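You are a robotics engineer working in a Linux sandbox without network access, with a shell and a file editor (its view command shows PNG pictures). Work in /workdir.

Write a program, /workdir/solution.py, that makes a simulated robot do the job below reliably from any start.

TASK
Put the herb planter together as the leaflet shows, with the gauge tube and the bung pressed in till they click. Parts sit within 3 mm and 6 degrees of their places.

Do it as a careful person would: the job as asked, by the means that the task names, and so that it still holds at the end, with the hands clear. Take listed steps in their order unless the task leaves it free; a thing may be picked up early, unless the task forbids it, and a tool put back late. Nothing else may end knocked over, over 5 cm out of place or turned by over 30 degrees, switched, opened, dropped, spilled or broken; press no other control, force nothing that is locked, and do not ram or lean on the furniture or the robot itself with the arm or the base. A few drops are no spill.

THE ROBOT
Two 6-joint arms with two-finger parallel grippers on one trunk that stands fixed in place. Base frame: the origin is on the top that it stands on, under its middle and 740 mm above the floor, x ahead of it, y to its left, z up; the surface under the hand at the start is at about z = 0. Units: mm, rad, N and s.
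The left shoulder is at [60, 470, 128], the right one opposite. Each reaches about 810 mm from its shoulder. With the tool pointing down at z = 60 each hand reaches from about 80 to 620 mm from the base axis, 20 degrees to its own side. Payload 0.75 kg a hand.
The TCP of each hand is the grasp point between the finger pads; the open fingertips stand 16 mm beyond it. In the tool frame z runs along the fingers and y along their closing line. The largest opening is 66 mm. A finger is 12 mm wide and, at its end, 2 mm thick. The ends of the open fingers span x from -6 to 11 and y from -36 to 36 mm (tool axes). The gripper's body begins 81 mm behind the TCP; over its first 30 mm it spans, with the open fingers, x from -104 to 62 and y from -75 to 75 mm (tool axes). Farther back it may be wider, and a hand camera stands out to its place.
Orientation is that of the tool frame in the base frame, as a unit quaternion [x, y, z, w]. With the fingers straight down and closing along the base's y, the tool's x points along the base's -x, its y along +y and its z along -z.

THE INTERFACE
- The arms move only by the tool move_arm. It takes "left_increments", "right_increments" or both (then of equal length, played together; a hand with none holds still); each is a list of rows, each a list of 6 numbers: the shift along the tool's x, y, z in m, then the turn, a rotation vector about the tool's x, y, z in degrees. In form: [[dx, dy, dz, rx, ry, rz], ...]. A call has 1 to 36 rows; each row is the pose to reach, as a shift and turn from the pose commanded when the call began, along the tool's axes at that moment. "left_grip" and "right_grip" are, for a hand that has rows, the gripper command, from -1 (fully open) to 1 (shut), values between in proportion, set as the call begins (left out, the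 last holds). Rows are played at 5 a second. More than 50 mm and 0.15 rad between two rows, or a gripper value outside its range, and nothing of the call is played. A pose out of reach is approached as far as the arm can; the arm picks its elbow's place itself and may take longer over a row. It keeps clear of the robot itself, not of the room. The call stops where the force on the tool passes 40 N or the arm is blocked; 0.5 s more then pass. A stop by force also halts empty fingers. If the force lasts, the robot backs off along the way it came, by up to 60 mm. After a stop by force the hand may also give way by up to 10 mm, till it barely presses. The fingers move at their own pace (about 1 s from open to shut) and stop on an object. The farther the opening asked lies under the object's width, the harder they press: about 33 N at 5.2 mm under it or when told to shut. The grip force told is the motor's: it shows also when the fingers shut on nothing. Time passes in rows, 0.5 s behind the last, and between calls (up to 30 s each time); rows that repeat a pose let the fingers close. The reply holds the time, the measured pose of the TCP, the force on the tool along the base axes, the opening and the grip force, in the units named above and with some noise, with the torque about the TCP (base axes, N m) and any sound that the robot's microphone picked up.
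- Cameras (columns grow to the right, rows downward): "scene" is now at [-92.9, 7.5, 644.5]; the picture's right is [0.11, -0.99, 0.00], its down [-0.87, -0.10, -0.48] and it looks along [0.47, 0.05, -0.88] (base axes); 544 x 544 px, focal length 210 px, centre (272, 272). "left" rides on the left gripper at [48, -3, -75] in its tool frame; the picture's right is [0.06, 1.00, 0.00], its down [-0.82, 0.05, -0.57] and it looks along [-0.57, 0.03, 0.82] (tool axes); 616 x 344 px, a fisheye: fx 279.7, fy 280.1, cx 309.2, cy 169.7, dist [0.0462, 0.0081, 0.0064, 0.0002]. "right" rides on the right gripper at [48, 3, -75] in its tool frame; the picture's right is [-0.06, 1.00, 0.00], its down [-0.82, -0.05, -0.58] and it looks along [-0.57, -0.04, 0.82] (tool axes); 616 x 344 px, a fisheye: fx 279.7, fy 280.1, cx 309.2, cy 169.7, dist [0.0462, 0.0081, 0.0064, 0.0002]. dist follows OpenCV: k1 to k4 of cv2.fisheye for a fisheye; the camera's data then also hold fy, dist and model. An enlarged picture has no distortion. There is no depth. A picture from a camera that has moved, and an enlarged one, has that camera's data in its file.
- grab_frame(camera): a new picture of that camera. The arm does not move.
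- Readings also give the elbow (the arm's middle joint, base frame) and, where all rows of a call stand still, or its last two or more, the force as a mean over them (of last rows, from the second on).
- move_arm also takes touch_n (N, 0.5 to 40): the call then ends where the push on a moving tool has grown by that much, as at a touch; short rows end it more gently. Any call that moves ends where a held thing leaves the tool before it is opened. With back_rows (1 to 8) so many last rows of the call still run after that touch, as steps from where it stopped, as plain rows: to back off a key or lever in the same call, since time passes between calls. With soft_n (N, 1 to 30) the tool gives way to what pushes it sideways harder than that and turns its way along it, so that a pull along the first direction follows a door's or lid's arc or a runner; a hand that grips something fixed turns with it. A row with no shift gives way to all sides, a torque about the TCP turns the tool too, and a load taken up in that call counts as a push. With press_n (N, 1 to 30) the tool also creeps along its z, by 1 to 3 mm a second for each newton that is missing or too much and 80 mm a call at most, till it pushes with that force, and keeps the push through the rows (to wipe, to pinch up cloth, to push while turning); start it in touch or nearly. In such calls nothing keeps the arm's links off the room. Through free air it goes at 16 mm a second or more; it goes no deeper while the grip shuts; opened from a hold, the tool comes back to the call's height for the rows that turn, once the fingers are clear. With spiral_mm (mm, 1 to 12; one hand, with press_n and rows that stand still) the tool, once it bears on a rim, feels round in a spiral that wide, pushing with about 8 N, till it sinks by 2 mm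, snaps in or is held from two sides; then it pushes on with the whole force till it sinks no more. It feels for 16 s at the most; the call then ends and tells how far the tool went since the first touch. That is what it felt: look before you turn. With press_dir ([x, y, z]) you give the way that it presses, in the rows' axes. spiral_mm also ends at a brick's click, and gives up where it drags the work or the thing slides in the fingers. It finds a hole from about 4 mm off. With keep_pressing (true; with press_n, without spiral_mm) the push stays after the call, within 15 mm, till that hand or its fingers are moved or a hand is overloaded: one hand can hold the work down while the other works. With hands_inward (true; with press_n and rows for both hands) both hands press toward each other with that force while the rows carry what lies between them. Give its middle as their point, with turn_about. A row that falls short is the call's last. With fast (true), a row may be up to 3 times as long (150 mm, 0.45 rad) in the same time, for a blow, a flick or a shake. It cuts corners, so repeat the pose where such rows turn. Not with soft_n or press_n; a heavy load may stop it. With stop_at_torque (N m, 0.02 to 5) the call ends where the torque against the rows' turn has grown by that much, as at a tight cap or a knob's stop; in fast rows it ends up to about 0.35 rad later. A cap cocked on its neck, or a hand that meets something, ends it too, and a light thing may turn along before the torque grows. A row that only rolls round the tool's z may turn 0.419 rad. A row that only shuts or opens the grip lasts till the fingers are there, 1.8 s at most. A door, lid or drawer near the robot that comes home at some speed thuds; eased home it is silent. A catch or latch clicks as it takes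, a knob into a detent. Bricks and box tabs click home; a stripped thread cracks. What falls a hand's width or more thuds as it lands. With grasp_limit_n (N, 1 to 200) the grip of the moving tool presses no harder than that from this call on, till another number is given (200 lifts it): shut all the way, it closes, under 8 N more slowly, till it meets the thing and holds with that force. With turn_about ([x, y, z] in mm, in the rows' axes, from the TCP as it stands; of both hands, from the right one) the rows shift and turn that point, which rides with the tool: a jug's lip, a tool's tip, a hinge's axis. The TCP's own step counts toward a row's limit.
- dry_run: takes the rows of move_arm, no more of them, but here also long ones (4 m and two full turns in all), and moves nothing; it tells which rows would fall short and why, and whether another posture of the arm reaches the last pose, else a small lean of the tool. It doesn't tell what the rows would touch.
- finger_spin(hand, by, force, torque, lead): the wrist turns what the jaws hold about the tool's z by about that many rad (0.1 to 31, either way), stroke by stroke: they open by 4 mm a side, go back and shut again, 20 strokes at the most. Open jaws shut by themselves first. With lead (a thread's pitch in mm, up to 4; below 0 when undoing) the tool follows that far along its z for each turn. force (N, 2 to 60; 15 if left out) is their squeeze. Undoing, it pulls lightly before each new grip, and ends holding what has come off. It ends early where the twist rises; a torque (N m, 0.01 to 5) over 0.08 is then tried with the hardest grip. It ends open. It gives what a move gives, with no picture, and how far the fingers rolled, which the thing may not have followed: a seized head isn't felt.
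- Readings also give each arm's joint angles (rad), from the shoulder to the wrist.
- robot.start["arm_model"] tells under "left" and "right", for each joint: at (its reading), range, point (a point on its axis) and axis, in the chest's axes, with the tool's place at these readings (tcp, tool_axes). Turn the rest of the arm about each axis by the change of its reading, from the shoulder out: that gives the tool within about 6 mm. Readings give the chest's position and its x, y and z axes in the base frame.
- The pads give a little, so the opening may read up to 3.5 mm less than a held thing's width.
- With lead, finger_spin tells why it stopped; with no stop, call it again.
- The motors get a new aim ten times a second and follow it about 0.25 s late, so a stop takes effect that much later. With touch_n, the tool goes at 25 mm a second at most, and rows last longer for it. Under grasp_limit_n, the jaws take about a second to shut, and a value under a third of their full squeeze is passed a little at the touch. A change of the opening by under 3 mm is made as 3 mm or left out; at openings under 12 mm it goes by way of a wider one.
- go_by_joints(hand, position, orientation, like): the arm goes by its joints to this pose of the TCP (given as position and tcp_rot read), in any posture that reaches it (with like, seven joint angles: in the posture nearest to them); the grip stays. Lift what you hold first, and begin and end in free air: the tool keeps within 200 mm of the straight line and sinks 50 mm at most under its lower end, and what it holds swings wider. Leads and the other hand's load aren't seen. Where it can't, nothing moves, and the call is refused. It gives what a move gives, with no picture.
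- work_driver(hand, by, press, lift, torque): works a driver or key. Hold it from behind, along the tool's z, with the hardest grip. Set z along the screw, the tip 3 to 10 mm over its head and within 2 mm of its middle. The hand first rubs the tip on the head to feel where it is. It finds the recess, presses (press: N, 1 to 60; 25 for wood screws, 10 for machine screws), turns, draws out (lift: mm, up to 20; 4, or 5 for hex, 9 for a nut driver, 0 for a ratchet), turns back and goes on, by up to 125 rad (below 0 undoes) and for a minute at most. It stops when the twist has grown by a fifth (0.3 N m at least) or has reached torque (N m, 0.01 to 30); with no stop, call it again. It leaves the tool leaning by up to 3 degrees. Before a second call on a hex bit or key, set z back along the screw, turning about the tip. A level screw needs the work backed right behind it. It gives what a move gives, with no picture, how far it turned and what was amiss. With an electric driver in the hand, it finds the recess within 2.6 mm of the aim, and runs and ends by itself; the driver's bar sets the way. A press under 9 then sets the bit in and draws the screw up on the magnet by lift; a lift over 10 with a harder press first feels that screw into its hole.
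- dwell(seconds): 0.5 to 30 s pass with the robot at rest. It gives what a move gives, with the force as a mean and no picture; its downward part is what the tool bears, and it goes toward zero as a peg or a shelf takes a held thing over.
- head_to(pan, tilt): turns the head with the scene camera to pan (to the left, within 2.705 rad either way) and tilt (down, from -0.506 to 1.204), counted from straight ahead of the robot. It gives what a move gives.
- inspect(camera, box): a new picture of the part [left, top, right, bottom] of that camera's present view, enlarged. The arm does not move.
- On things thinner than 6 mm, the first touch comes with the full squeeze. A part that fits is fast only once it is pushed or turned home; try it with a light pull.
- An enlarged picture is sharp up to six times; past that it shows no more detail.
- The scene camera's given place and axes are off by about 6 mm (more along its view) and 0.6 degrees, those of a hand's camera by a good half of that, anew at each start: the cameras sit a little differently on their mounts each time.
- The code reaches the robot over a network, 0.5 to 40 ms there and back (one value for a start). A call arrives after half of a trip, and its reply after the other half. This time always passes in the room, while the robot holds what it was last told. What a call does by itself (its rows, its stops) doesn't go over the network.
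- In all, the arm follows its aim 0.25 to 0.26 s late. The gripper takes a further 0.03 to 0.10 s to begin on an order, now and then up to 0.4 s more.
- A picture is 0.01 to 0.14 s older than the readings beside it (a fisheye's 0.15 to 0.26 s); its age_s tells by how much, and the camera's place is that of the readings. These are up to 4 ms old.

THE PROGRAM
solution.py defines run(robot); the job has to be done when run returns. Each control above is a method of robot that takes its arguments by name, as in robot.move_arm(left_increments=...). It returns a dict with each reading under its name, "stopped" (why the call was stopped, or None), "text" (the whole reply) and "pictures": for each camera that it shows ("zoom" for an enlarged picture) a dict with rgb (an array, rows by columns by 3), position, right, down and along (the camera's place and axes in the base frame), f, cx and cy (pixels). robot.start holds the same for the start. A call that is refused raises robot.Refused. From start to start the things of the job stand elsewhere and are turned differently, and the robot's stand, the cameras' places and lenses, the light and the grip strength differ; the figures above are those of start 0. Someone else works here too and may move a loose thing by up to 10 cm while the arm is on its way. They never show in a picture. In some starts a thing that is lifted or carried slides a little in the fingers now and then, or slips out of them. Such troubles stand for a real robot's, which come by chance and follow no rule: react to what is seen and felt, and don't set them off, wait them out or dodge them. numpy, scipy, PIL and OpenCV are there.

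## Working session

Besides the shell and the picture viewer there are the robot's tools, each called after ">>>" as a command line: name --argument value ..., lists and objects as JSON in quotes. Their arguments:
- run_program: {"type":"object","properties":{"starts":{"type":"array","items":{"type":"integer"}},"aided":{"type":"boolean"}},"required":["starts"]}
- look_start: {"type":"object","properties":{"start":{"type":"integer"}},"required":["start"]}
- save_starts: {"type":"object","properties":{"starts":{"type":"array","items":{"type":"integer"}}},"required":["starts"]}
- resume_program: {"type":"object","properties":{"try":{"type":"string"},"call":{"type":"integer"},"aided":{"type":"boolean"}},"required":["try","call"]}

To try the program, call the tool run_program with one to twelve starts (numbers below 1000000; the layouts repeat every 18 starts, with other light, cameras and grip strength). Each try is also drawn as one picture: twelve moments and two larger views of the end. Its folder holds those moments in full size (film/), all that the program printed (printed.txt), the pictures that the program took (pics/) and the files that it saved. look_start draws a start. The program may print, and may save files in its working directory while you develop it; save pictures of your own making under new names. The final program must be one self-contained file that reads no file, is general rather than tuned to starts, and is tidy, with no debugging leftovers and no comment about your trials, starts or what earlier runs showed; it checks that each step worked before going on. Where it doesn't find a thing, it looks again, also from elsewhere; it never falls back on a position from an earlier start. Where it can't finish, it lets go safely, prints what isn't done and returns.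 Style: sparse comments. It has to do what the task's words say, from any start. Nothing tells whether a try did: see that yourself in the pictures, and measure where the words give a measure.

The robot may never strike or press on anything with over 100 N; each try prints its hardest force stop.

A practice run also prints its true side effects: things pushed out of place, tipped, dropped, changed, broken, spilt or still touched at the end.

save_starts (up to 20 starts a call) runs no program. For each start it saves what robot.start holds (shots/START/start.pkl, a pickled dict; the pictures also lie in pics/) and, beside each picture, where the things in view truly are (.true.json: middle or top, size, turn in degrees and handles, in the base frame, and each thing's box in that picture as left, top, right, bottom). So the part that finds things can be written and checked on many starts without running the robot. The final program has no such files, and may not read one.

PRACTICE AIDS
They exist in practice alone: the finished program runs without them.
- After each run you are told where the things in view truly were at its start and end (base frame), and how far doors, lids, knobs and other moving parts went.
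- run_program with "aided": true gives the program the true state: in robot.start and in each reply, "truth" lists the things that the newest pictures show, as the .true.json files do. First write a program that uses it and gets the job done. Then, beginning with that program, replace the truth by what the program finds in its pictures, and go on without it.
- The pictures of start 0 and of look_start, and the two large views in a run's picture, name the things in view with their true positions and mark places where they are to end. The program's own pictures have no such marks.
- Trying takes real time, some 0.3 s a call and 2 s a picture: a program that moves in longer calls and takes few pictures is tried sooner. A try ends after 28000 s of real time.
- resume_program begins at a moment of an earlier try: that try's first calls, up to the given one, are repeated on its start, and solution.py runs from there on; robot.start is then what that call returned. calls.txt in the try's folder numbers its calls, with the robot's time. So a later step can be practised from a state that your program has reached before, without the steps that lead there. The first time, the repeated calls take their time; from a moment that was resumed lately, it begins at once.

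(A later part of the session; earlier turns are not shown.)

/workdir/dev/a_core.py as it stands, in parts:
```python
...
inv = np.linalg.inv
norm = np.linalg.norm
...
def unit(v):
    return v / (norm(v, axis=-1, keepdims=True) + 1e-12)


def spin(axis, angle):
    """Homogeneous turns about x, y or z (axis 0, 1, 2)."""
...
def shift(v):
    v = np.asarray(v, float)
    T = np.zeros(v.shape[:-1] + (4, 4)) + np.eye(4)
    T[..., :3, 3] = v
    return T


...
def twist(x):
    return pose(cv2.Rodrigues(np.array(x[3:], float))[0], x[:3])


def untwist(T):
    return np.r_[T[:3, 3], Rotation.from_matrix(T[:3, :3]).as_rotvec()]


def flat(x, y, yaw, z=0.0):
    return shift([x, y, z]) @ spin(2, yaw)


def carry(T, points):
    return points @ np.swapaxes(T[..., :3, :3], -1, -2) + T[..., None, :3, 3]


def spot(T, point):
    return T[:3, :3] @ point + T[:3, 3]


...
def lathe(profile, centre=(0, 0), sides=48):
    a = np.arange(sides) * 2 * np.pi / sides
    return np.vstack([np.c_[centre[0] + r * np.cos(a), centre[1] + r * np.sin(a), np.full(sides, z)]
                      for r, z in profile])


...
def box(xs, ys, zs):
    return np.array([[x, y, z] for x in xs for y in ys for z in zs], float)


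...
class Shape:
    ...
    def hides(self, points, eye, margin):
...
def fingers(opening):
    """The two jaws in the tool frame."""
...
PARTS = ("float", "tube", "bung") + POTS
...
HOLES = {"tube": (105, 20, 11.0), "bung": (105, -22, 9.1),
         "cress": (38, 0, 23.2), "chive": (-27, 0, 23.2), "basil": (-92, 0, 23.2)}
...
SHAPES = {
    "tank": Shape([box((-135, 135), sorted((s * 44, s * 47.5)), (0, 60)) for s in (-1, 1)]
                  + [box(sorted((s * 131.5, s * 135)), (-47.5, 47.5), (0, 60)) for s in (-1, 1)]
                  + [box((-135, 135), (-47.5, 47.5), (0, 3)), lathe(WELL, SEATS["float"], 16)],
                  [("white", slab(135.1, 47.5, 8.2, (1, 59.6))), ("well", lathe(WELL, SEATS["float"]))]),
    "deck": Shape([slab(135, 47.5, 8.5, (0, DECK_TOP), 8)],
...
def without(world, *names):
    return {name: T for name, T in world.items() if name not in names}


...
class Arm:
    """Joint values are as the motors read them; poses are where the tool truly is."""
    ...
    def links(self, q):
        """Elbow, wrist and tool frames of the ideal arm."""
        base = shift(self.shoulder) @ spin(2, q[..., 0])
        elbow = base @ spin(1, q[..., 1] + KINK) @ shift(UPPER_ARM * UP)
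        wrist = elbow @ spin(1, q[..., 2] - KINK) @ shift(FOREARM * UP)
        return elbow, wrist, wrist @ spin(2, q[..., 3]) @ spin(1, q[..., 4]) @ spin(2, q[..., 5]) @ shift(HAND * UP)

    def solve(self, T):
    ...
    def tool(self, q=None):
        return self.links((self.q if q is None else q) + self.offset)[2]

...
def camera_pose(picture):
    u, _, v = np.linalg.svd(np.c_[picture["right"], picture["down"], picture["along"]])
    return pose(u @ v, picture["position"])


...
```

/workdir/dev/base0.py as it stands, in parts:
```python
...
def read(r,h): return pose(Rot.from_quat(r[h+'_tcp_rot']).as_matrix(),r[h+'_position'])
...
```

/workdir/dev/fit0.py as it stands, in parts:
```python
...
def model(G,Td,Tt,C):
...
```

View /workdir/tmp/a.png

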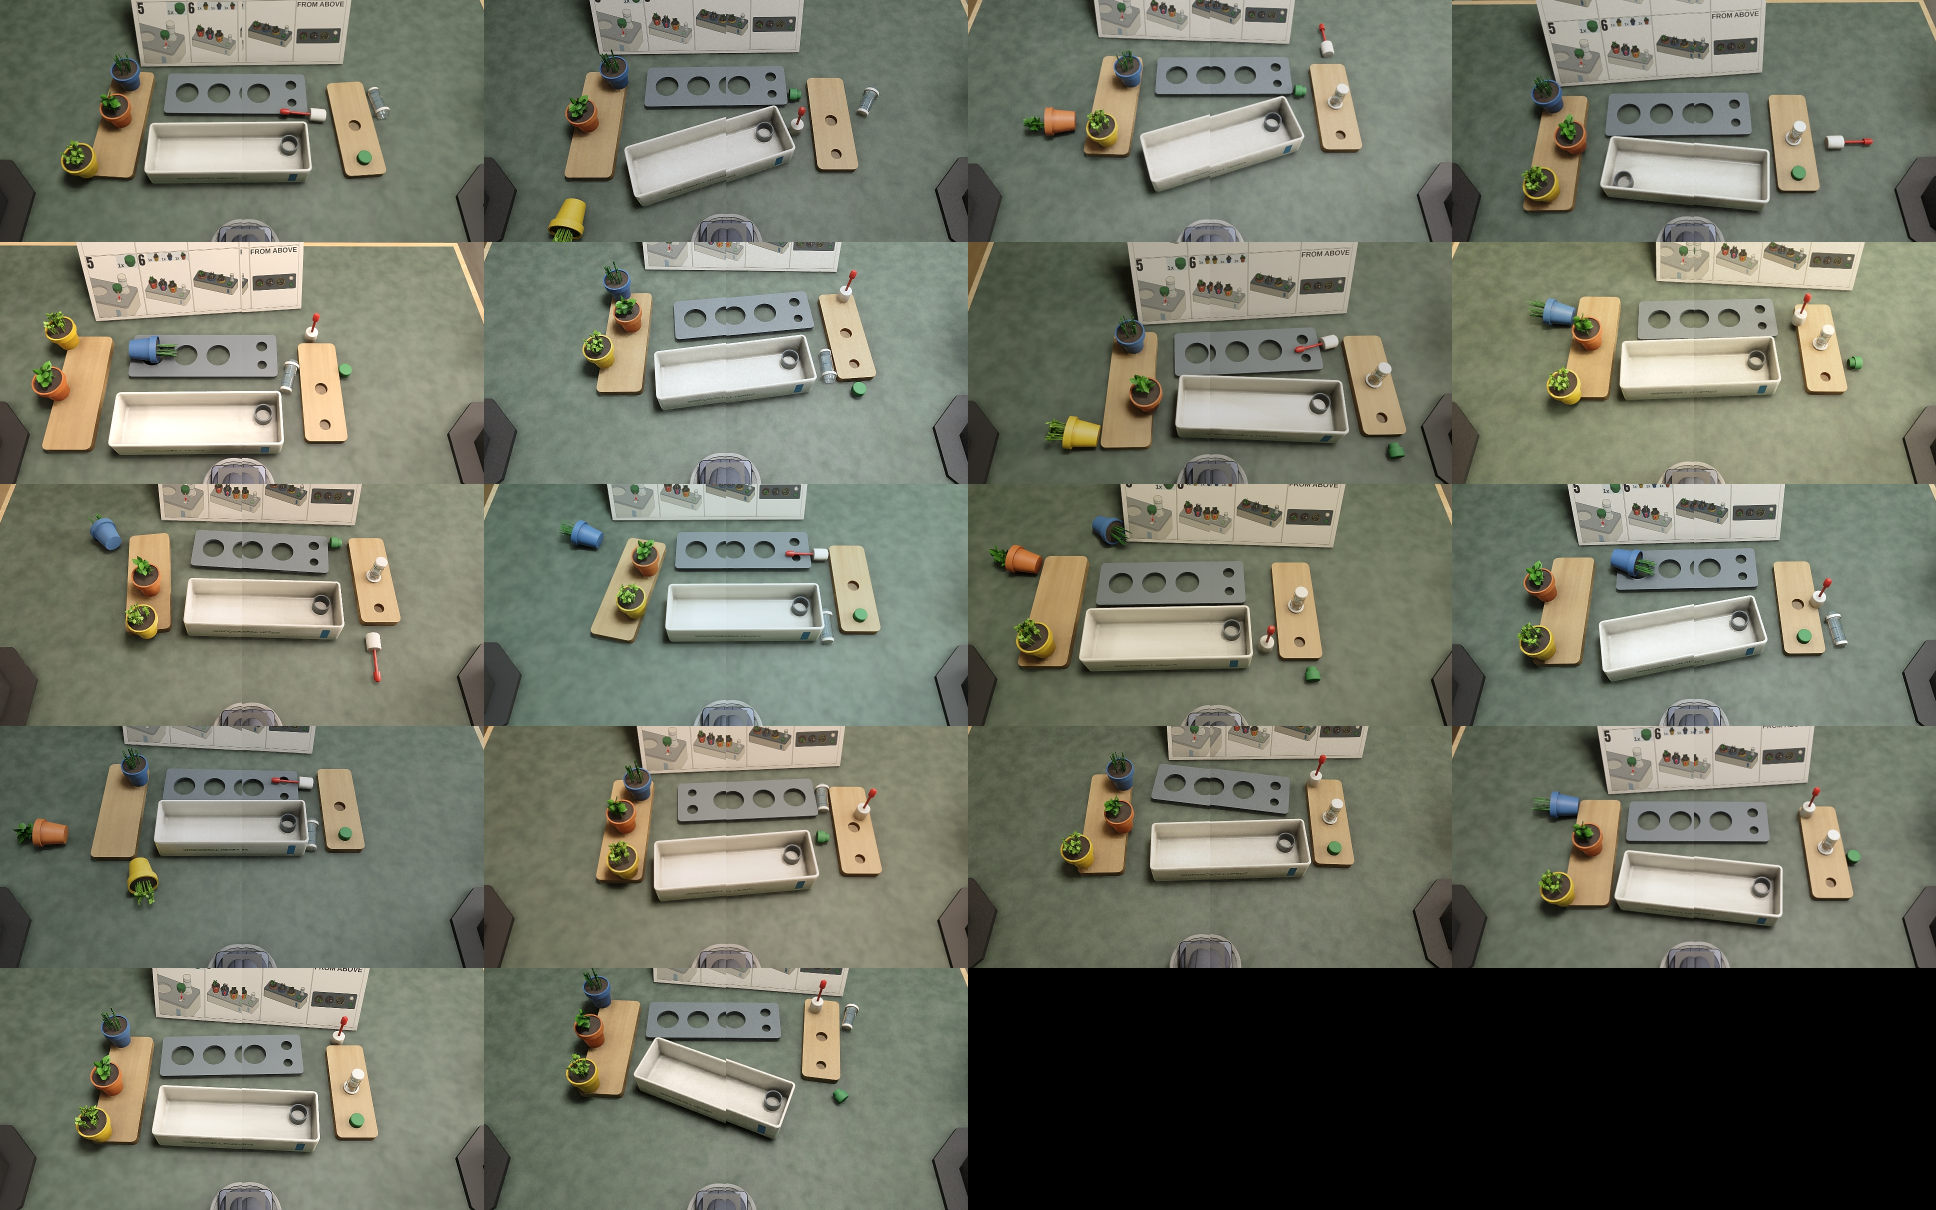

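```bash
cd /workdir && cat > dev/b_vision.py <<'E'


# ---------------------------------------------------------------- pictures

OPPONENT = np.array([[1 / 3, 1, 0.5], [1 / 3, -1, 0.5], [1 / 3, 0, -1]], np.float32)
MAT = np.array([88, 104, 90], np.float32)
# Mean and spread of each material in log brightness, red against green and yellow against blue.
COLOURS = {}


def tones(colour):
    level = colour[..., :1] + 15
    return np.concatenate([np.log(level / 109), colour[..., 1:] / level], -1)


def likeness(tone, material):
    if material not in COLOURS:
        return np.ones(tone.shape[:-1], np.float32)
    mean, spread = np.array(COLOURS[material], np.float32)
    return 1 / (1 + ((((tone - mean) / spread) ** 2).sum(-1) / 9) ** 3)


def sample(image, pixels):
    rows = pixels.reshape(len(pixels), -1, 2).astype(np.float32)
    out = np.concatenate([cv2.remap(image, rows[k:k + 30000], None, cv2.INTER_LINEAR) for k in range(0, len(rows), 30000)])
    return out.reshape(pixels.shape[:-1] + image.shape[2:])


class Picture:
    """A picture balanced on the mat's colour. jaws is (tool pose in the camera's frame, opening)."""

    def __init__(self, data, pose, mat, jaws=None):
        self.pose = pose
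        self.focal = np.array([data["f"], data.get("fy", data["f"])], np.float32)
        self.centre = np.array([data["cx"], data["cy"]], np.float32) - 0.5
        self.bend = data.get("dist")
        self.rgb = data["rgb"]
        self.colour = cv2.GaussianBlur((self.rgb * (MAT / mat)).astype(np.float32) @ OPPONENT, (0, 0), 0.8)
        self.jaws = jaws and (jaws[0], fingers(jaws[1]))

    def project(self, points):
        """Pixels of points given in the camera's frame."""
        if self.bend is None:
            scale = 1 / np.maximum(points[..., 2], 1)
        else:
            r = np.hypot(points[..., 0], points[..., 1]) + 1e-6
            angle = np.arctan2(r, points[..., 2])
            scale = angle * np.polyval([*self.bend[::-1], 1], angle * angle) / r
        return self.centre + self.focal * points[..., :2] * scale[..., None]

    def shows(self, world, points, camera=None):
        """Which points of the base frame are in the picture and hidden by nothing."""
        camera = self.pose if camera is None else camera
        pixels = self.project(carry(inv(camera), points))
        seen = ((pixels > 5) & (pixels < np.array(self.rgb.shape[1::-1]) - 6)).all(1)
        screens = [(SHAPES[name], T, -0.8) for name, T in world.items()]
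        if self.jaws:
            screens.append((self.jaws[1], camera @ self.jaws[0], 1.5))
        for shape, T, margin in screens:
            seen[seen] = ~shape.hides(carry(inv(T), points[seen]), spot(inv(T), camera[:3, 3]), margin)
        return seen


def outline(shape, eye, step):
    """Points and directions along the outline of each face as seen from eye, and their faces."""
    points, ways, faces = [], [], []
    for index, (material, corners) in enumerate(shape.faces):
        if material == "leaf":
            continue
        rays = unit(corners - eye)
        axis = unit(rays.mean(0))
        across = unit(np.cross(axis, [0.36, 0.48, 0.8] if abs(axis @ [0.36, 0.48, 0.8]) < 0.9 else [1, 0, 0]))
        image = rays @ np.c_[across, np.cross(axis, across)] / np.maximum(rays @ axis, 0.05)[:, None]
        ring = corners[cv2.convexHull((1000 * image).astype(np.float32), returnPoints=False)[:, 0]]
        sides = np.roll(ring, -1, 0) - ring
        ends = np.r_[0, np.cumsum(norm(sides, axis=1))]
        count = int(np.clip(ends[-1] / step, 16, 90))
        marks = (np.arange(count) + 0.5) * ends[-1] / count
        k = np.searchsorted(ends, marks) - 1
        points.append(ring[k] + unit(sides[k]) * (marks - ends[k])[:, None])
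        ways.append(unit(sides[k]) * (-1 if material == "hole" else 1))
        faces += [index] * count
    return np.vstack(points), np.vstack(ways), np.array(faces)


def trace(picture, camera, world, name, reach):
    """Look for a thing's edges within reach (mm) of where they should be.

    Returns the outline points, how a twist of the thing moves them, how far off (pixels) and how clear each edge is.
    """
    shape, T = SHAPES[name], inv(camera) @ world[name]
    points, ways, faces = outline(shape, inv(T)[:3, 3], 2.5)
    seen = picture.shows(world, carry(world[name], points), camera)
    if seen.sum() < 6:
        return None
    points, ways, faces = points[seen], ways[seen], faces[seen]
    local = carry(T, points)
    pixels = picture.project(local)
    slopes = (picture.project(local[:, None] + 0.1 * T[:3, :3].T) - pixels[:, None]) / 0.1
    along = unit(np.einsum("nk,nkj->nj", ways, slopes))
    outward = along[:, ::-1] * [1, -1]
    gain = np.einsum("nkj,nj->nk", slopes, outward)
    width = np.clip(reach * norm(gain, axis=1), 2.5, 70)
    steps = np.arange(-int(width.max()) - 4, int(width.max()) + 5)
    line = pixels[:, None] + steps[:, None] * outward[:, None]
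    strip = sum(sample(picture.colour, line + k * along[:, None]) for k in (-1.5, 0, 1.5)) / 3
    slope = norm((strip[:, 4:-2] - strip[:, 2:-4]) * [1, 0.8, 0.8], axis=2)
    tone, alike = tones(strip), np.zeros(strip.shape[:2])
    for index in np.unique(faces):
        material = shape.faces[index][0]
        alike[faces == index] = likeness(tone[faces == index], shape.faces[0][0] if material == "hole" else material)
    clear = (slope / (slope + 8) * (0.1 + 0.9 * alike[:, :-6]) * (1 - 0.5 * alike[:, 6:]))[:, 1:-1]
    steps = steps[4:-4]
    inside = ((line > 3) & (line < np.array(picture.rgb.shape[1::-1]) - 4)).all(2)[:, 4:-4]
    peaks = (slope[:, 1:-1] >= slope[:, :-2]) & (slope[:, 1:-1] > slope[:, 2:]) & (abs(steps) <= width[:, None]) & inside
    clear = clear * peaks
    k = (clear * np.exp(-1.5 * (steps / width[:, None]) ** 2)).argmax(1)
    a, b, c = (slope[np.arange(len(k)), k + j] for j in range(3))
    miss = steps[k] + np.clip(0.5 * (a - c) / np.minimum(a - 2 * b + c, -1e-6), -0.5, 0.5)
    return points, np.c_[gain, np.cross(points, gain)], miss, clear[np.arange(len(k)), k], width, faces


def adjust(pictures, names, model, spread, reaches):
    """Fit x, with the given spread about zero, so that the named things' edges match the pictures.

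    model(x) gives the cameras' poses and the world. Returns x and, for each picture and thing, (support, points seen).
    """
    spread = np.asarray(spread, float)
    x = np.zeros(len(spread))
    for reach in reaches:
        cameras, world = model(x)
        nudged = [model(x + 0.01 * row) for row in np.diag(spread)]
        rows, misses, clears, widths, support = [], [], [], [], {}
        for k, picture in enumerate(pictures):
            for name in names:
                found = trace(picture, cameras[k], world, name, reach)
                support[k, name] = 0, 0
                if found is None:
                    continue
                _, moves, miss, clear, width, _ = found
                change = inv(world[name]) @ cameras[k] @ inv([c[k] for c, _ in nudged]) @ [w[name] for _, w in nudged]
                rates = np.c_[change[:, :3, 3], (change[:, [2, 0, 1], [1, 2, 0]] - change[:, [1, 2, 0], [2, 0, 1]]) / 2] / 0.01
                rows.append(moves @ rates.T)
                misses.append(miss)
                clears.append(clear * min(1, 120 / len(miss)))
                widths.append(width)
                support[k, name] = np.mean(np.minimum(1, clear / 0.35) / (1 + (2.5 * miss / width) ** 4)), len(miss)
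        if not rows:
            break
        rows, miss, clear, noise = np.vstack(rows), np.hstack(misses), np.hstack(clears), np.hstack(widths) / 4
        step = np.zeros(len(x))
        for round_ in (2, 1.5, 1, 1):
            weight = clear / noise ** 2 / (1 + ((miss - rows @ step) / (round_ * noise)) ** 2)
            step = np.linalg.solve((rows.T * weight) @ rows + np.eye(len(x)), rows.T @ (weight * miss) - x / spread)
        x = x + step * spread
    return x, support


def stitch(whole, tiles):
    """One large picture from the scene camera's whole view and enlarged parts of it."""
    data = {"f": 720.0, "cx": 680.0, "cy": 480.0}

    def warp(source, image):
        scale = data["f"] / source["f"]
        matrix = np.c_[scale * np.eye(2), [data[c] - 0.5 - scale * (source[c] - 0.5) for c in ("cx", "cy")]]
        return cv2.warpAffine(image, matrix, (1360, 1100), flags=cv2.INTER_CUBIC)

    base = warp(whole, whole["rgb"].astype(np.float32))
    data["rgb"] = base.copy()
    for tile in tiles:
        part = warp(tile, tile["rgb"].astype(np.float32))
        inner = warp(tile, np.pad(np.ones(np.subtract(tile["rgb"].shape[:2], 8), np.float32), 4)) > 0.9
        data["rgb"][inner] = part[inner] * np.median((base[inner][::50] + 1) / (part[inner][::50] + 1), 0)
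    data["rgb"] = data["rgb"].clip(0, 255)
    return data


def mat_colour(data, pose, jaws=None):
    """The usual colour of the work area, most of which is bare mat."""
    picture = Picture(data, pose, MAT, jaws)
    floor = box(np.arange(0, 560, 12), np.arange(-600, 600, 12), [0])
    floor = floor[picture.shows({"stand": np.eye(4)}, floor)]
    colours = sample(data["rgb"].astype(np.float32), picture.project(carry(inv(pose), floor)))
    return np.median(colours, 0)
E
cat > dev/off.py <<'E'
import pickle,glob,sys,time
exec(open('/workdir/dev/a_core.py').read()); exec(open('/workdir/dev/b_vision.py').read())
np.set_printoptions(precision=2,suppress=True,linewidth=200)
NAMES={'planter tank':'tank','planter deck':'deck','basil seedling':'basil','chive seedling':'chive','cress seedling':'cress','level float':'float','gauge tube':'tube','filler bung':'bung','planter leaflet':'leaflet','gauge board':'gauge board','seedling board':'seedling board'}
def load(n):
    d=pickle.load(open(sorted(glob.glob(f'/workdir/runs/0[01][019]_start{n}/data.pkl'))[-1],'rb'))
    for e in d:
        for p in e.get('pics',[])+([e['pic']] if 'pic' in e else []): p['rgb']=cv2.imdecode(p['rgb'],1)
    tr={}
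    for e in d:
        for t in e.get('truth',[]): tr.setdefault(NAMES[t['name']],t)
    for f in glob.glob(f'/workdir/shots/{n%18}/pics/*scene.true.json'):
        import json
        j=json.load(open(f)); j=j if isinstance(j,list) else j.get('things',j.get('truth'))
        for t in j:
            if t['name'] in NAMES: tr.setdefault(NAMES[t['name']],t)
    return d,tr
def truepose(n,t,flip=False):
    c=np.array(t['centre'],float); h=SHAPES[n].high[2]
    if t['tilt']<30: return flat(c[0],c[1],np.radians(t['yaw']),round(t['foot_top_z'][0]))
    return shift(c)@spin(2,np.radians(t['yaw']+(90 if flip else -90)))@spin(1,np.radians(t['tilt']))@shift([0,0,-h/2])
def draw(pic,world,names=None,sc=1,camera=None,col=(0,0,255)):
    im=cv2.resize(np.ascontiguousarray(pic.rgb[...,::-1].astype(np.uint8)),None,fx=sc,fy=sc,interpolation=cv2.INTER_CUBIC)
    C=pic.pose if camera is None else camera
    for n in names or world:
        if not SHAPES[n].faces: continue
        T=inv(C)@world[n]; P=outline(SHAPES[n],inv(T)[:3,3],2.5)[0]; P=P[pic.shows(world,carry(world[n],P),C)]
        for u in pic.project(carry(T,P)): cv2.circle(im,tuple(np.round(((u+0.5)*sc-0.5)*8).astype(int).tolist()),int(4*sc),col,-1,cv2.LINE_AA,3)
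    return im
def grid(ims,cols,out,size=None):
    if size: ims=[cv2.resize(i,size,interpolation=cv2.INTER_AREA) for i in ims]
    H=max(i.shape[0] for i in ims); W=max(i.shape[1] for i in ims)
    ims=[np.pad(i,((0,H-i.shape[0]),(0,W-i.shape[1]),(0,0))) for i in ims]
    while len(ims)%cols: ims.append(ims[0]*0)
    cv2.imwrite(out,np.vstack([np.hstack(ims[i:i+cols]) for i in range(0,len(ims),cols)]))
E
cat > dev/s1.py <<'E'
exec(open('/workdir/dev/off.py').read())
res={}
for n in range(18,36):
    d,tr=load(n); p=d[0]['pics']; t0=time.time(); data=stitch(p[0],p[1:3]); C=camera_pose(p[0]); mat=mat_colour(data,C); pic=Picture(data,C,mat)
    world={k:truepose(k,t) for k,t in tr.items()}
    names=['tank','deck','gauge board','seedling board']
    x,s=adjust([pic],names,lambda x:([C@twist(x)],world),[6,6,10,.012,.012,.012],[25,20,15,10,6,4,3,2])
    pic.pose=C@twist(x)
    for k in PARTS:
        if tr[k]['tilt']>30:
            sc=[]
            for f in (0,1):
                T=truepose(k,tr[k],f); y,ss=adjust([pic],[k],lambda y:([pic.pose],{**world,k:shift([y[0],y[1],0])@T}),[1,1],[2,2]); sc.append(ss[0,k][0])
            world[k]=truepose(k,tr[k],sc[1]>sc[0]); print('   ',k,tr[k]['tilt'],np.array(sc),end='')
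    print('\n',n,mat,x[:3],np.degrees(x[3:]),np.array([v[0] for v in s.values()]),round(time.time()-t0,1),'leaflet' in tr)
    res[n]=(pic.pose,world)
    if n in (18,30): cv2.imwrite(f'tmp/s{n}.png',draw(pic,world,sc=1.5)[450:1150,300:1600])
pickle.dump(res,open('tmp/scene_true.pkl','wb'))
E
python3 dev/s1.py
```

```text
    float 85 [0.34 0.35]    tube 92 [0.5  0.55]
 18 [117.   126.17 107.8 ] [-1.42 -2.48 -0.74] [ 0.24 -0.38 -0.51] [0.73 1.   0.99 0.99] 0.6 True
    tube 92 [0.7 0.4]    bung 90 [0.41 0.7 ]    cress 77 [0.41 0.35]
 19 [112.99 123.72 111.46] [-3.16  2.32 -4.49] [-0.    0.32 -0.04] [0.72 0.99 1.   0.98] 0.6 True
    float 90 [0.82 0.24]    bung 90 [0.7  0.36]    basil 77 [0.29 0.28]
 20 [130.32 138.44 125.64] [ -0.72  -2.48 -11.45] [0.34 0.2  0.19] [0.74 0.99 0.99 0.93] 0.5 True
    float 90 [0.28 0.73]
 21 [118.21 127.91 113.15] [ -2.61  -6.03 -10.59] [-0.25  1.1   0.55] [0.77 1.   1.   0.96] 0.5 True
    tube 92 [0.49 0.45]    chive 93 [0.23 0.68]
 22 [165.34 165.41 141.68] [ 2.03  4.05 -7.45] [ 0.37  0.36 -0.14] [0.65 0.98 1.   1.  ] 0.5 True
    tube 92 [0.48 0.52]
 23 [140.15 153.62 141.04] [ 0.97  1.3  -7.69] [-0.64  0.22  0.3 ] [0.73 0.99 1.   0.98] 0.5 True
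    float 85 [0.2 0.3]    bung 90 [0.46 0.87]    cress 77 [0.28 0.2 ]
 24 [107.41 109.63  91.8 ] [-1.98  6.09  1.81] [-0.03  0.25  0.74] [0.78 0.98 0.98 0.88] 0.5 True
    bung 90 [0.47 0.82]    chive 78 [0.28 0.47]
 25 [150.58 152.62 122.39] [-0.3  -2.57  2.63] [ 0.17  0.29 -0.61] [0.71 0.94 0.99 0.97] 0.5 True
    float 90 [0.29 0.89]    bung 90 [0.71 0.37]    chive 90 [0.23 0.91]
 26 [135.02 133.41 112.47] [-4.87 -1.73 -2.02] [ 0.22 -0.19  0.46] [0.75 0.98 0.97 0.76] 0.5 True
    float 85 [0.23 0.58]    tube 92 [0.31 0.57]    chive 77 [0.16 0.2 ]
 27 [133.17 151.47 138.97] [ -4.88  -5.32 -13.1 ] [-0.33  0.16 -0.29] [0.74 0.95 1.   0.92] 0.5 True
    bung 90 [0.41 0.92]    chive 77 [0.3  0.17]    basil 77 [0.34 0.4 ]
 28 [119.2  123.5   99.72] [-5.62 -0.73 19.75] [-0.02 -0.03 -0.05] [0.73 0.99 1.   1.  ] 0.5 True
    tube 92 [0.48 0.37]    chive 92 [0.23 0.77]
 29 [131.9  146.17 131.25] [ 0.03 -2.1  -5.92] [-0.35  0.18  0.48] [0.74 0.97 1.   0.97] 0.5 True
    float 84 [0.31 0.67]    tube 92 [0.48 0.68]    cress 77 [0.44 0.27]    basil 77 [0.81 0.3 ]
 30 [108.61 117.44 105.79] [-2.66 -2.03 -4.8 ] [ 0.17  0.41 -0.08] [0.71 0.94 0.94 0.98] 0.5 True
    tube 92 [0.5  0.45]    bung 90 [0.44 0.82]
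 31 [136.53 134.66 111.09] [-1.    1.99  3.19] [ 0.27  0.07 -0.46] [0.72 0.96 0.99 0.9 ] 0.5 True

 32 [107.67 111.24  91.44] [ 3.52  4.46 -8.71] [-0.65  0.45 -0.13] [0.74 0.98 0.99 0.9 ] 0.5 True
    chive 77 [0.22 0.23]
 33 [123.37 129.59 112.97] [ -0.92  -1.57 -10.09] [-0.14  0.06 -0.13] [0.74 1.   0.97 1.  ] 0.5 True

 34 [136.92 141.28 122.69] [-1.21  2.48 -2.33] [-0.08 -0.27  0.03] [0.71 0.96 1.   0.92] 0.5 True
    tube 92 [0.53 0.45]    bung 90 [0.47 0.86]
 35 [125.8  135.54 117.88] [-0.4  -0.64  3.83] [-0.31  0.59 -0.4 ] [0.8  0.99 0.98 0.93] 0.5 True
```

```bash
cd /workdir && sed -i 's/MAT = np.array(\[88, 104, 90\], np.float32)/MAT = np.array([128, 136, 118], np.float32)/; s/level \/ 109/level \/ 142/' dev/b_vision.py && cat > dev/s2.py <<'E'
exec(open('/workdir/dev/off.py').read())
res=pickle.load(open('tmp/scene_true.pkl','rb'))
rng=np.random.default_rng(0)
S={}
def add(m,pic,world,P):
    P=P[pic.shows(world,P)]
    if len(P): S.setdefault(m,[]).append(tones(sample(pic.colour,pic.project(carry(inv(pic.pose),P)))))
for n in range(18,36):
    d,tr=load(n); p=d[0]['pics']; data=stitch(p[0],p[1:3]); C,world=res[n]; pic=Picture(data,C,mat_colour(data,C)); world['stand']=np.eye(4)
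    add('mat',pic,world,np.c_[rng.uniform(50,450,400),rng.uniform(-340,340,400),np.full(400,0.)])
    P=np.c_[rng.uniform(-130,130,300),rng.uniform(-44,44,300),np.full(300,13.)]
    P=P[np.all([np.hypot(P[:,0]-x,P[:,1]-y)>r+3 for x,y,r in HOLES.values()],0)]
    add('deck',pic,world,carry(world['deck'],P))
    add('white',pic,without(world,'tank'),carry(world['tank'],np.c_[rng.uniform(-130,50,200),rng.uniform(-44,44,200),rng.uniform(5,55,200)]))
    add('well',pic,world,carry(world['tank'],lathe([(15,25.1)],(105,20),40)))
    add('wood',pic,world,carry(world['seedling board'],np.c_[rng.uniform(-38,38,200),rng.uniform(-105,105,200),np.full(200,18.)]))
    for k in PARTS:
        if tr[k]['tilt']<30:
            eye=spot(inv(world[k]),C[:3,3]); a0=np.arctan2(eye[1],eye[0])
            for m,pr in SHAPES[k].profile:
                pr=np.array(pr,float); z=rng.uniform(pr[0,1]+1,pr[-1,1]-1,60); r=np.interp(z,pr[:,1],pr[:,0]); a=a0+rng.uniform(-1,1,60)
                if m=='leaf': r=r*0.5
                add(m+('_'+k if m in('white','leaf') else ''),pic,world if m!='leaf' else without(world,k),carry(world[k],np.c_[r*np.cos(a),r*np.sin(a),z]))
for m,v in S.items():
    med=np.array([np.median(x,0) for x in v]); a=np.vstack(v); print(f'{m:12s}',np.median(a,0),'p10',np.percentile(a,10,0),'p90',np.percentile(a,90,0),'between',med.std(0))
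E
python3 dev/s2.py
```

```text
mat          [-0.02 -0.07  0.09] p10 [-0.24 -0.09  0.07] p90 [ 0.11 -0.04  0.11] between [0.04 0.01 0.01]
deck         [ 0.18 -0.04 -0.03] p10 [ 0.11 -0.06 -0.04] p90 [ 0.22 -0.02 -0.01] between [0.03 0.01 0.01]
white        [0.5  0.02 0.06] p10 [ 0.13 -0.02 -0.  ] p90 [0.63 0.04 0.13] between [0.06 0.03 0.03]
well         [ 0.02 -0.01  0.02] p10 [-0.28 -0.03 -0.  ] p90 [0.2  0.01 0.04] between [0.08 0.02 0.02]
wood         [0.22 0.17 0.35] p10 [-0.17  0.13  0.31] p90 [0.29 0.24 0.45] between [0.03 0.02 0.01]
green        [-0.98 -0.32  0.36] p10 [-1.2  -0.53  0.22] p90 [-0.42  0.05  0.44] between [0.12 0.12 0.07]
yellow       [-0.11  0.23  0.85] p10 [-0.56  0.14  0.67] p90 [0.17 0.29 0.93] between [0.18 0.05 0.06]
leaf_cress   [-0.51 -0.24  0.55] p10 [-1.02 -0.34  0.26] p90 [0.04 0.07 0.69] between [0.23 0.05 0.07]
blue         [-0.5  -0.2  -0.34] p10 [-0.97 -0.28 -0.46] p90 [-0.08 -0.03 -0.06] between [0.18 0.07 0.1 ]
leaf_chive   [-0.75 -0.22  0.27] p10 [-1.02 -0.49 -0.  ] p90 [-0.49  0.02  0.38] between [0.09 0.09 0.03]
orange       [-0.32  0.64  0.72] p10 [-0.75  0.48  0.59] p90 [-0.    0.8   0.79] between [0.19 0.08 0.04]
leaf_basil   [-0.55 -0.52  0.56] p10 [-1.2  -0.65  0.38] p90 [-0.11 -0.3   0.68] between [0.17 0.07 0.07]
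white_float  [-0.1   0.1   0.22] p10 [-0.46  0.02  0.13] p90 [0.13 0.2  0.37] between [0.13 0.05 0.06]
red          [-0.37  0.76  0.51] p10 [-0.61  0.23  0.2 ] p90 [-0.02  1.22  0.72] between [0.05 0.3  0.15]
white_tube   [0.1  0.07 0.17] p10 [-0.18  0.01  0.1 ] p90 [0.34 0.16 0.31] between [0.16 0.05 0.07]
glass        [0.07 0.07 0.18] p10 [-0.14 -0.    0.08] p90 [0.25 0.13 0.29] between [0.04 0.02 0.03]
```

View /workdir/tmp/s30.png

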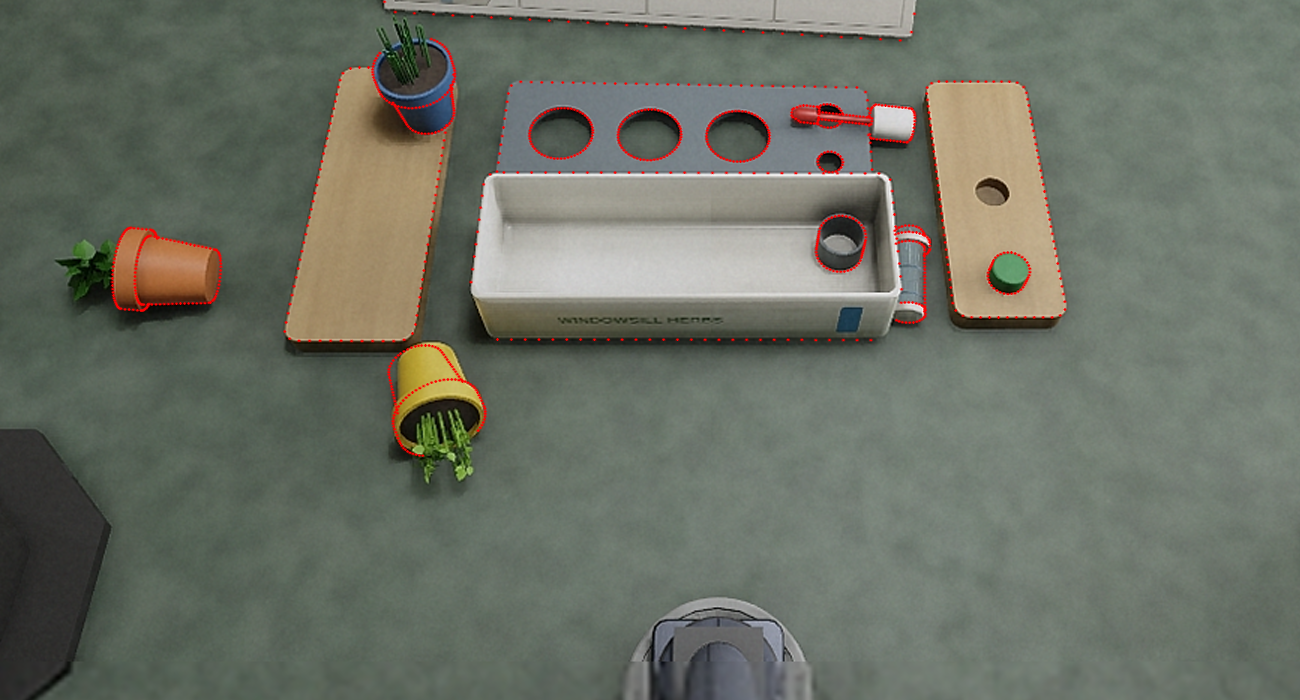

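```bash
cd /workdir && python3 - <<'E'
s=open('dev/b_vision.py').read()
s=s.replace("COLOURS = {}","""COLOURS = {"deck": ((0.1, -0.04, -0.03), (0.35, 0.025, 0.028)), "white": ((0.45, 0.02, 0.08), (0.22, 0.025, 0.05)),
           "wood": ((0.15, 0.17, 0.35), (0.3, 0.05, 0.08)), "well": ((-0.3, -0.01, 0.02), (0.2, 0.03, 0.04)),
           "green": ((-0.5, -0.5, 0.35), (0.4, 0.1, 0.12)), "yellow": ((0, 0.2, 0.8), (0.4, 0.08, 0.12)),
           "blue": ((-0.2, -0.22, -0.35), (0.4, 0.06, 0.08)), "orange": ((-0.2, 0.6, 0.68), (0.4, 0.12, 0.1)),
           "red": ((-0.3, 1.0, 0.6), (0.4, 0.2, 0.12))}""")
s=s.replace("def adjust(pictures, names, model, spread, reaches):","def adjust(pictures, names, model, spread, reaches, start=0.0):").replace("    x = np.zeros(len(spread))\n","    x = np.zeros(len(spread)) + start\n")
open('dev/b_vision.py','w').write(s)
E
cat >> dev/off.py <<'E'
class R0: pass
def arms_of(n):
    r=R0(); r.start=pickle.load(open(f'/workdir/shots/{n%18}/start.pkl','rb')); A={k:Arm(r,k) for k in('left','right')}
    for a in A.values(): a.shoulder=np.array([60,470*a.side,128.])
    return A
def nominal(a,e):
    M=inv(a.links(e['q'])[2])@camera_pose(e['pic']); M[:3,3]=48,-3*a.side,-75; return M
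E
cat > dev/s3.py <<'E'
exec(open('/workdir/dev/off.py').read())
res=pickle.load(open('tmp/scene_true.pkl','rb'))
names=['tank','deck','gauge board','seedling board']
out={}
for n in map(int,sys.argv[1:]):
    d,tr=load(n); C,world=res[n]; A=arms_of(n); world['stand']=np.eye(4)
    for an,a in A.items():
        es=[e for e in d if e['kind']=='calib' and e['arm']==an]; M=nominal(a,es[0]); a.mount=M
        mats=[mat_colour(e['pic'],a.tool(e['q'])@M,(inv(M),66)) for e in es]; mat=np.median(mats,0)
        pics=[Picture(e['pic'],None,mat,(inv(M),66)) for e in es]; Q=np.array([e['q'] for e in es])
        x=np.zeros(12); t0=time.time(); sp=[.03]*6+[2.5]*3+[.006]*3; log=[]
        for k in range(len(es)):
            def model(x,ks): return a.links(Q[ks]+x[:6])[2]@M@twist(x[6:]),world
            x,s=adjust(pics[:k+1],names,lambda x:model(x,slice(0,k+1)),sp,[40,30,22,15,10,6,4,2] if k==0 else [15,10,6,4,2,1.5],x)
            log.append(sum(v[0]*v[1] for kk,v in s.items() if kk[0]==k)/sum(v[1] for kk,v in s.items() if kk[0]==k))
        print(n,an,'off',np.degrees(x[:6]),'mount',x[6:9],np.degrees(x[9:]),np.array(log),round(time.time()-t0,1),np.array(mats)[:,1].round())
        out[n,an]=x
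pickle.dump(out,open('tmp/cal0.pkl','wb'))
E
python3 dev/s3.py $(seq 18 35)
```

```text
18 left off [ 1.64 -0.57  0.23 -0.89  3.2   0.31] mount [ 4.13 -8.18  4.2 ] [-0.61 -0.01 -0.08] [0.93 0.85 0.92 0.75 0.89 0.78] 3.7 [153. 147. 144. 132. 147. 143.]
18 right off [-0.1   0.07 -0.16 -0.65  0.67  1.08] mount [ 0.04 -2.35 -2.79] [-0.29 -0.2  -0.09] [0.94 0.89 0.94 0.89 0.68 0.92] 3.6 [133. 148. 131. 137. 132. 135.]
19 left off [-0.11 -0.12 -0.03  0.09  0.02 -0.16] mount [-2.58 -3.12 -4.37] [ 0.44 -0.12 -0.04] [0.87 0.9  0.87 0.94 0.82 0.83 0.91] 4.9 [142. 140. 153. 148. 174. 151. 156.]
19 right off [-0.33  1.55 -0.95 -3.29  3.69  0.53] mount [-0.5  -4.11 -1.02] [-0.32 -0.01  0.03] [0.96 0.85 0.54 0.79 0.66 0.66 0.34] 4.1 [165. 160. 171. 164. 150. 174. 138.]
20 left off [-0.1   0.24 -0.45  1.24  1.37 -3.06] mount [ 4.47 -1.49  4.66] [-0.22 -0.14 -0.33] [0.87 0.84 0.78 0.81 0.84 0.67] 3.0 [147. 180. 170. 161. 177. 151.]
20 right off [ 0.74  0.08  0.53 -0.38 -2.35  5.92] mount [ 0.88  3.55 -5.57] [ 0.55 -0.29  0.07] [0.92 0.91 0.84 0.79 0.73 0.85] 3.4 [151. 160. 172. 168. 155. 168.]
21 left off [ 1.01 -0.97  0.93 -3.55 -0.78  0.59] mount [1.8  2.75 7.06] [0.45 0.01 0.  ] [0.93 0.91 0.87 0.54 0.61 0.93] 2.5 [166. 163. 145. 140. 116. 156.]
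21 right off [ 0.21 -0.28  0.42  0.11 -1.11  1.44] mount [-0.92  1.19 -5.64] [-0.5  -0.19 -0.05] [0.94 0.91 0.85 0.91 0.96 0.97] 2.7 [135. 150. 150. 129. 143. 138.]
22 left off [-0.12 -0.23  0.24 -0.71 -0.73 -2.5 ] mount [ 5.03 -1.58 -1.96] [ 0.07  0.03 -0.2 ] [0.89 0.91 0.84 0.84 0.76 0.76] 2.7 [161. 162. 155. 174. 150. 165.]
22 right off [ 0.01  0.46 -0.35 -0.51  0.55  0.64] mount [ 0.14 -0.5  -1.85] [-0.29 -0.25 -0.15] [0.92 0.92 0.91 0.93 0.91 0.89] 2.6 [144. 151. 146. 149. 152. 127.]
23 left off [-1.42  0.3  -0.22  3.44 -0.97  3.38] mount [ 0.51 -3.    1.06] [-0.44 -0.12  0.07] [0.88 0.86 0.8  0.83 0.9  0.75] 3.1 [171. 185. 172. 192. 169. 148.]
23 right off [ 0.09 -0.05 -0.24 -1.43  1.15 -1.05] mount [ 3.52 -2.6   0.59] [-0.04 -0.4  -0.4 ] [0.92 0.97 0.88 0.81 0.78 0.8 ] 2.2 [154. 179. 165. 181. 149. 175.]
24 left off [-0.14  0.25 -0.36  1.71  1.16 -1.76] mount [-0.05 -0.78  6.76] [-0.41 -0.15 -0.19] [0.82 0.79 0.77 0.69 0.75 0.61] 2.5 [181. 125. 168. 128. 186. 150.]
24 right off [ 0.1  -0.04 -0.16 -0.83  0.55  1.54] mount [ 1.47  2.32 -3.98] [ 0.03 -0.2  -0.09] [0.94 0.92 0.92 0.91 0.82 0.88] 3.0 [125. 160. 147. 139. 153. 150.]
25 left off [-1.73  0.89 -0.98  3.34 -0.6   0.87] mount [ 1.71 -0.73 -0.22] [-0.09  0.22  0.16] [0.9  0.82 0.86 0.72 0.73 0.91] 3.2 [173. 183. 197. 198. 179. 169.]
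25 right off [ 0.54  0.2   0.17 -1.64 -0.63  4.72] mount [-2.1  -2.84  5.54] [-0.35  0.    0.28] [0.87 0.79 0.79 0.9  0.81 0.65] 3.5 [158. 177. 206. 171. 194. 188.]
26 left off [ 0.1  -0.29  0.39 -0.58 -0.78  2.47] mount [-1.15 -2.28 -0.18] [-0.28 -0.32 -0.08] [0.88 0.81 0.89 0.77 0.8  0.89] 3.8 [141. 170. 142. 141. 161. 111.]
26 right off [-0.    0.03  0.14  0.7  -0.75  2.24] mount [4.49 5.55 0.76] [-0.17 -0.11 -0.06] [0.87 0.85 0.87 0.84 0.7  0.52] 3.3 [157. 150. 161. 154. 176. 195.]
27 left off [ 0.32 -0.13  0.33  0.02  0.18  0.07] mount [-1.63 -1.08 -1.22] [-0.35  0.02  0.05] [0.89 0.81 0.79 0.8  0.8  0.9 ] 3.1 [155. 185. 142. 168. 174. 173.]
27 right off [ 2.23  0.25 -0.23 -3.53 -2.03 -0.82] mount [-0.63  0.73 -2.27] [0.16 0.23 0.13] [0.92 0.84 0.78 0.81 0.86 0.77] 3.4 [161. 203. 182. 183. 172. 176.]
28 left off [ 0.59 -0.45  0.23 -1.47  0.31  4.28] mount [-0.72 -2.71  1.37] [-0.1  -0.03  0.2 ] [0.92 0.92 0.86 0.84 0.94 0.89] 3.3 [155. 170. 153. 160. 125. 129.]
28 right off [-1.03  0.21 -0.32  1.1   2.08 -0.41] mount [ 3.39  2.52 -2.81] [ 0.35 -0.18 -0.21] [0.87 0.89 0.93 0.92 0.92 0.86] 3.4 [117. 125. 150. 144. 123. 146.]
29 left off [ 2.44 -0.77  0.1  -3.75  3.08 -0.29] mount [-0.68 -5.32 -2.42] [-0.59 -0.37 -0.26] [0.84 0.9  0.78 0.62 0.54 0.85] 3.0 [147. 155. 165. 171. 154. 156.]
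29 right off [ 0.15  0.1  -0.07  0.09 -0.46  0.83] mount [-4.46 -1.35  3.44] [-0.22 -0.33 -0.11] [0.98 0.93 0.89 0.93 0.93 0.88] 3.2 [143. 144. 117. 135. 146. 149.]
30 left off [-0.27  0.34 -0.42  2.09  1.43 -0.59] mount [-0.08 -2.34  6.42] [0.05 0.33 0.21] [0.93 0.88 0.53 0.68 0.77 0.67] 3.3 [148. 117. 123. 172. 185. 157.]
30 right off [ 0.54  0.34 -0.11 -1.04 -0.46  1.59] mount [-1.21 -0.93  3.48] [-0.13  0.17  0.22] [0.83 0.9  0.79 0.87 0.77 0.8 ] 2.9 [136. 138. 146. 136. 153. 168.]
31 left off [ 0.22  0.26 -0.1   0.8   1.    1.92] mount [ 4.99  1.18 -1.96] [-0.09 -0.01 -0.01] [0.88 0.87 0.79 0.84 0.95 0.54] 3.2 [111. 104. 120. 132. 129. 104.]
31 right off [-1.01 -0.05 -0.21  1.52  1.42  3.39] mount [-0.33 -1.07 -2.23] [-0.24 -0.4  -0.11] [0.85 0.85 0.82 0.74 0.85 0.49] 3.3 [151. 152. 169. 169. 132. 173.]
32 left off [ 0.56 -0.14  0.09 -0.73  0.61 -1.37] mount [-0.21 -0.65  5.23] [-0.08  0.07 -0.02] [0.87 0.93 0.92 0.9  0.77 0.83] 3.3 [138. 114. 108. 109. 137. 128.]
32 right off [-0.75 -0.58  0.67  1.7  -0.52 -4.34] mount [ 3.83  0.06 -1.36] [ 0.06  0.12 -0.21] [0.92 0.93 0.87 0.93 0.96 0.9 ] 3.6 [139. 127. 147. 124. 159. 157.]
33 left off [ 0.13 -0.78  1.65 -2.5  -3.02 -1.74] mount [-1.21  2.11 -0.94] [0.91 0.36 0.19] [0.91 0.91 0.85 0.89 0.35 0.73] 3.8 [148. 163. 141. 166. 133. 156.]
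33 right off [-0.05  0.03 -0.03 -0.72  0.72  1.43] mount [-0.02  0.05 -5.45] [-0.21  0.34  0.31] [0.98 0.96 0.93 0.93 0.92 0.91] 3.1 [148. 121. 123. 149. 159. 150.]
34 left off [-0.53 -0.29  0.62 -0.03 -2.08  2.76] mount [ 1.19  4.22 -4.88] [ 0.15 -0.59 -0.3 ] [0.89 0.83 0.93 0.74 0.75 0.6 ] 3.2 [158. 136. 172. 158. 146. 140.]
34 right off [-0.37  0.01 -0.02  1.28 -0.15 -0.82] mount [ 0.42  0.29 -2.6 ] [0.23 0.12 0.04] [0.97 0.92 0.93 0.86 0.94 0.88] 3.2 [128. 134. 122. 133. 131. 159.]
35 left off [ 1.67  0.06 -0.31 -2.77  1.73  5.  ] mount [ 3.4   1.17 -4.67] [-0.02 -0.49 -0.17] [0.94 0.91 0.89 0.89 0.78 0.41] 3.3 [146. 112. 121. 119. 136. 154.]
35 right off [-0.86 -0.03  0.14  2.32  0.13 -2.56] mount [ 1.79 -1.57 -0.53] [-0.1  -0.09 -0.22] [0.96 0.92 0.87 0.87 0.95 0.96] 3.2 [149. 139. 128. 138. 156. 154.]
```

```bash
cd /workdir && cat > dev/s4.py <<'E'
exec(open('/workdir/dev/off.py').read())
res=pickle.load(open('tmp/scene_true.pkl','rb')); cal=pickle.load(open('tmp/cal0.pkl','rb'))
names=['tank','deck','gauge board','seedling board']
out={}
for n in map(int,sys.argv[1:]):
    d,tr=load(n); C,world=res[n]; A=arms_of(n); world['stand']=np.eye(4)
    p=d[0]['pics']; data=stitch(p[0],p[1:3]); pics=[Picture(data,C,mat_colour(data,C))]; es=[None]; t0=time.time()
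    for e in d[1:]:
        if e['kind'] in('survey','jaws'): continue
        a=A[e['arm']]; x=cal[n,e['arm']]; M=nominal(a,e); P=a.links(e['q']+x[:6])[2]@M@twist(x[6:]); j=(inv(M@twist(x[6:])),66)
        pic=Picture(e['pic'],P,mat_colour(e['pic'],P,j),j); pics.append(pic); es.append(e); e['M']=M
        if e['kind']=='calib':
            y,s=adjust([pic],names,lambda y:([P@twist(y)],world),[3]*3+[.02]*3,[10,6,4,3,2]); pic.pose=P@twist(y)
    ks=[k for k,e in enumerate(es) if e is None or e['kind']=='calib']; ps=[pics[k] for k in ks]; base=np.array([p.pose for p in ps])
    def model(x): return [b@twist(y) for b,y in zip(base,x[12:].reshape(-1,6))],{**world,**{k:world[k]@flat(*x[3*i:3*i+3]) for i,k in enumerate(names)}}
    x,s=adjust(ps,names,model,[.4,.4,.006]*4+([3]*3+[.02]*3)*len(ps),[3,2,1.5,1.5])
    cams,w=model(x)
    for p,c in zip(ps,cams): p.pose=c
    sup=np.array([sum(v[0]*v[1] for kk,v in s.items() if kk[0]==k)/sum(v[1] for kk,v in s.items() if kk[0]==k) for k in range(len(ps))])
    print(n,sup,round(time.time()-t0),flush=True)
    rec=[]
    for k,p in zip(ks,ps):
        if k==0: continue
        H=np.zeros((6,6))
        for nm in names:
            f=trace(p,p.pose,w,nm,1.5)
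            if f is None: continue
            T=inv(p.pose)@w[nm]; Ad=np.array([untwist(inv(T)@twist(-1e-4*r)@T)/1e-4 for r in np.eye(6)]); J=f[1]@Ad.T; H+=(J.T*f[3]*(abs(f[2])<1))@J
        rec.append(dict(arm=es[k]['arm'],q=es[k]['q'],aim=es[k]['aim'],M=es[k]['M'],pose=p.pose,H=H,force=es[k]['force']))
    out[n]=dict(scene=ps[0].pose,world=w,views=rec)
    if n==35: grid([draw(p,w,names) for p in ps[1:]],3,'tmp/a.png')
pickle.dump(out,open(f'tmp/ba{sys.argv[1]}.pkl','wb'))
E
export OMP_NUM_THREADS=1; python3 dev/s4.py $(seq 18 26) & python3 dev/s4.py $(seq 27 35); wait
```

```text
27 [0.91 0.9  0.83 0.9  0.85 0.84 0.93 0.97 0.86 0.85 0.88 0.91 0.91] 3
18 [0.9  0.92 0.86 0.87 0.89 0.91 0.88 0.94 0.89 0.94 0.91 0.87 0.93] 4
28 [0.92 0.92 0.92 0.86 0.91 0.98 0.92 0.9  0.92 0.96 0.95 0.94 0.9 ] 3
19 [0.93 0.91 0.94 0.89 0.93 0.83 0.89 0.91 0.97 0.91 0.78 0.9  0.82 0.94 0.92] 4
29 [0.9  0.88 0.96 0.86 0.87 0.9  0.97 0.97 0.95 0.91 0.95 0.96 0.93] 4
20 [0.92 0.89 0.85 0.8  0.88 0.53 0.91 0.93 0.91 0.89 0.89 0.96 0.92] 4
30 [0.91 0.95 0.88 0.88 0.85 0.77 0.91 0.86 0.92 0.85 0.95 0.84 0.88] 4
21 [0.94 0.94 0.92 0.88 0.92 0.91 0.97 0.97 0.91 0.88 0.72 0.97 0.99] 4
31 [0.91 0.92 0.92 0.84 0.89 0.97 0.94 0.88 0.89 0.96 0.94 0.91 0.85] 4
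22 [0.84 0.92 0.83 0.89 0.83 0.79 0.89 0.94 0.93 0.73 0.93 0.93 0.92] 4
32 [0.92 0.89 0.91 0.94 0.92 0.79 0.95 0.93 0.93 0.84 0.94 0.95 0.92] 4
23 [0.93 0.92 0.92 0.86 0.87 0.9  0.9  0.94 0.95 0.89 0.85 0.92 0.96] 5
33 [0.91 0.93 0.92 0.9  0.93 0.89 0.9  0.99 0.41 0.95 0.89 0.94 0.91] 4
24 [0.93 0.85 0.89 0.92 0.85 0.8  0.79 0.95 0.93 0.94 0.92 0.87 0.91] 4
34 [0.91 0.94 0.88 1.   0.98 0.82 0.85 0.98 0.9  0.93 0.88 0.95 0.96] 4
25 [0.88 0.88 0.86 0.86 0.76 0.89 0.93 0.89 0.81 0.66 0.93 0.89 0.81] 3
35 [0.91 0.94 0.96 0.91 0.95 0.94 1.   0.99 0.95 0.91 0.9  1.   0.99] 3
26 [0.88 0.9  0.79 0.92 0.82 0.65 0.89 0.91 0.91 0.89 0.93 0.63 0.68] 4
```

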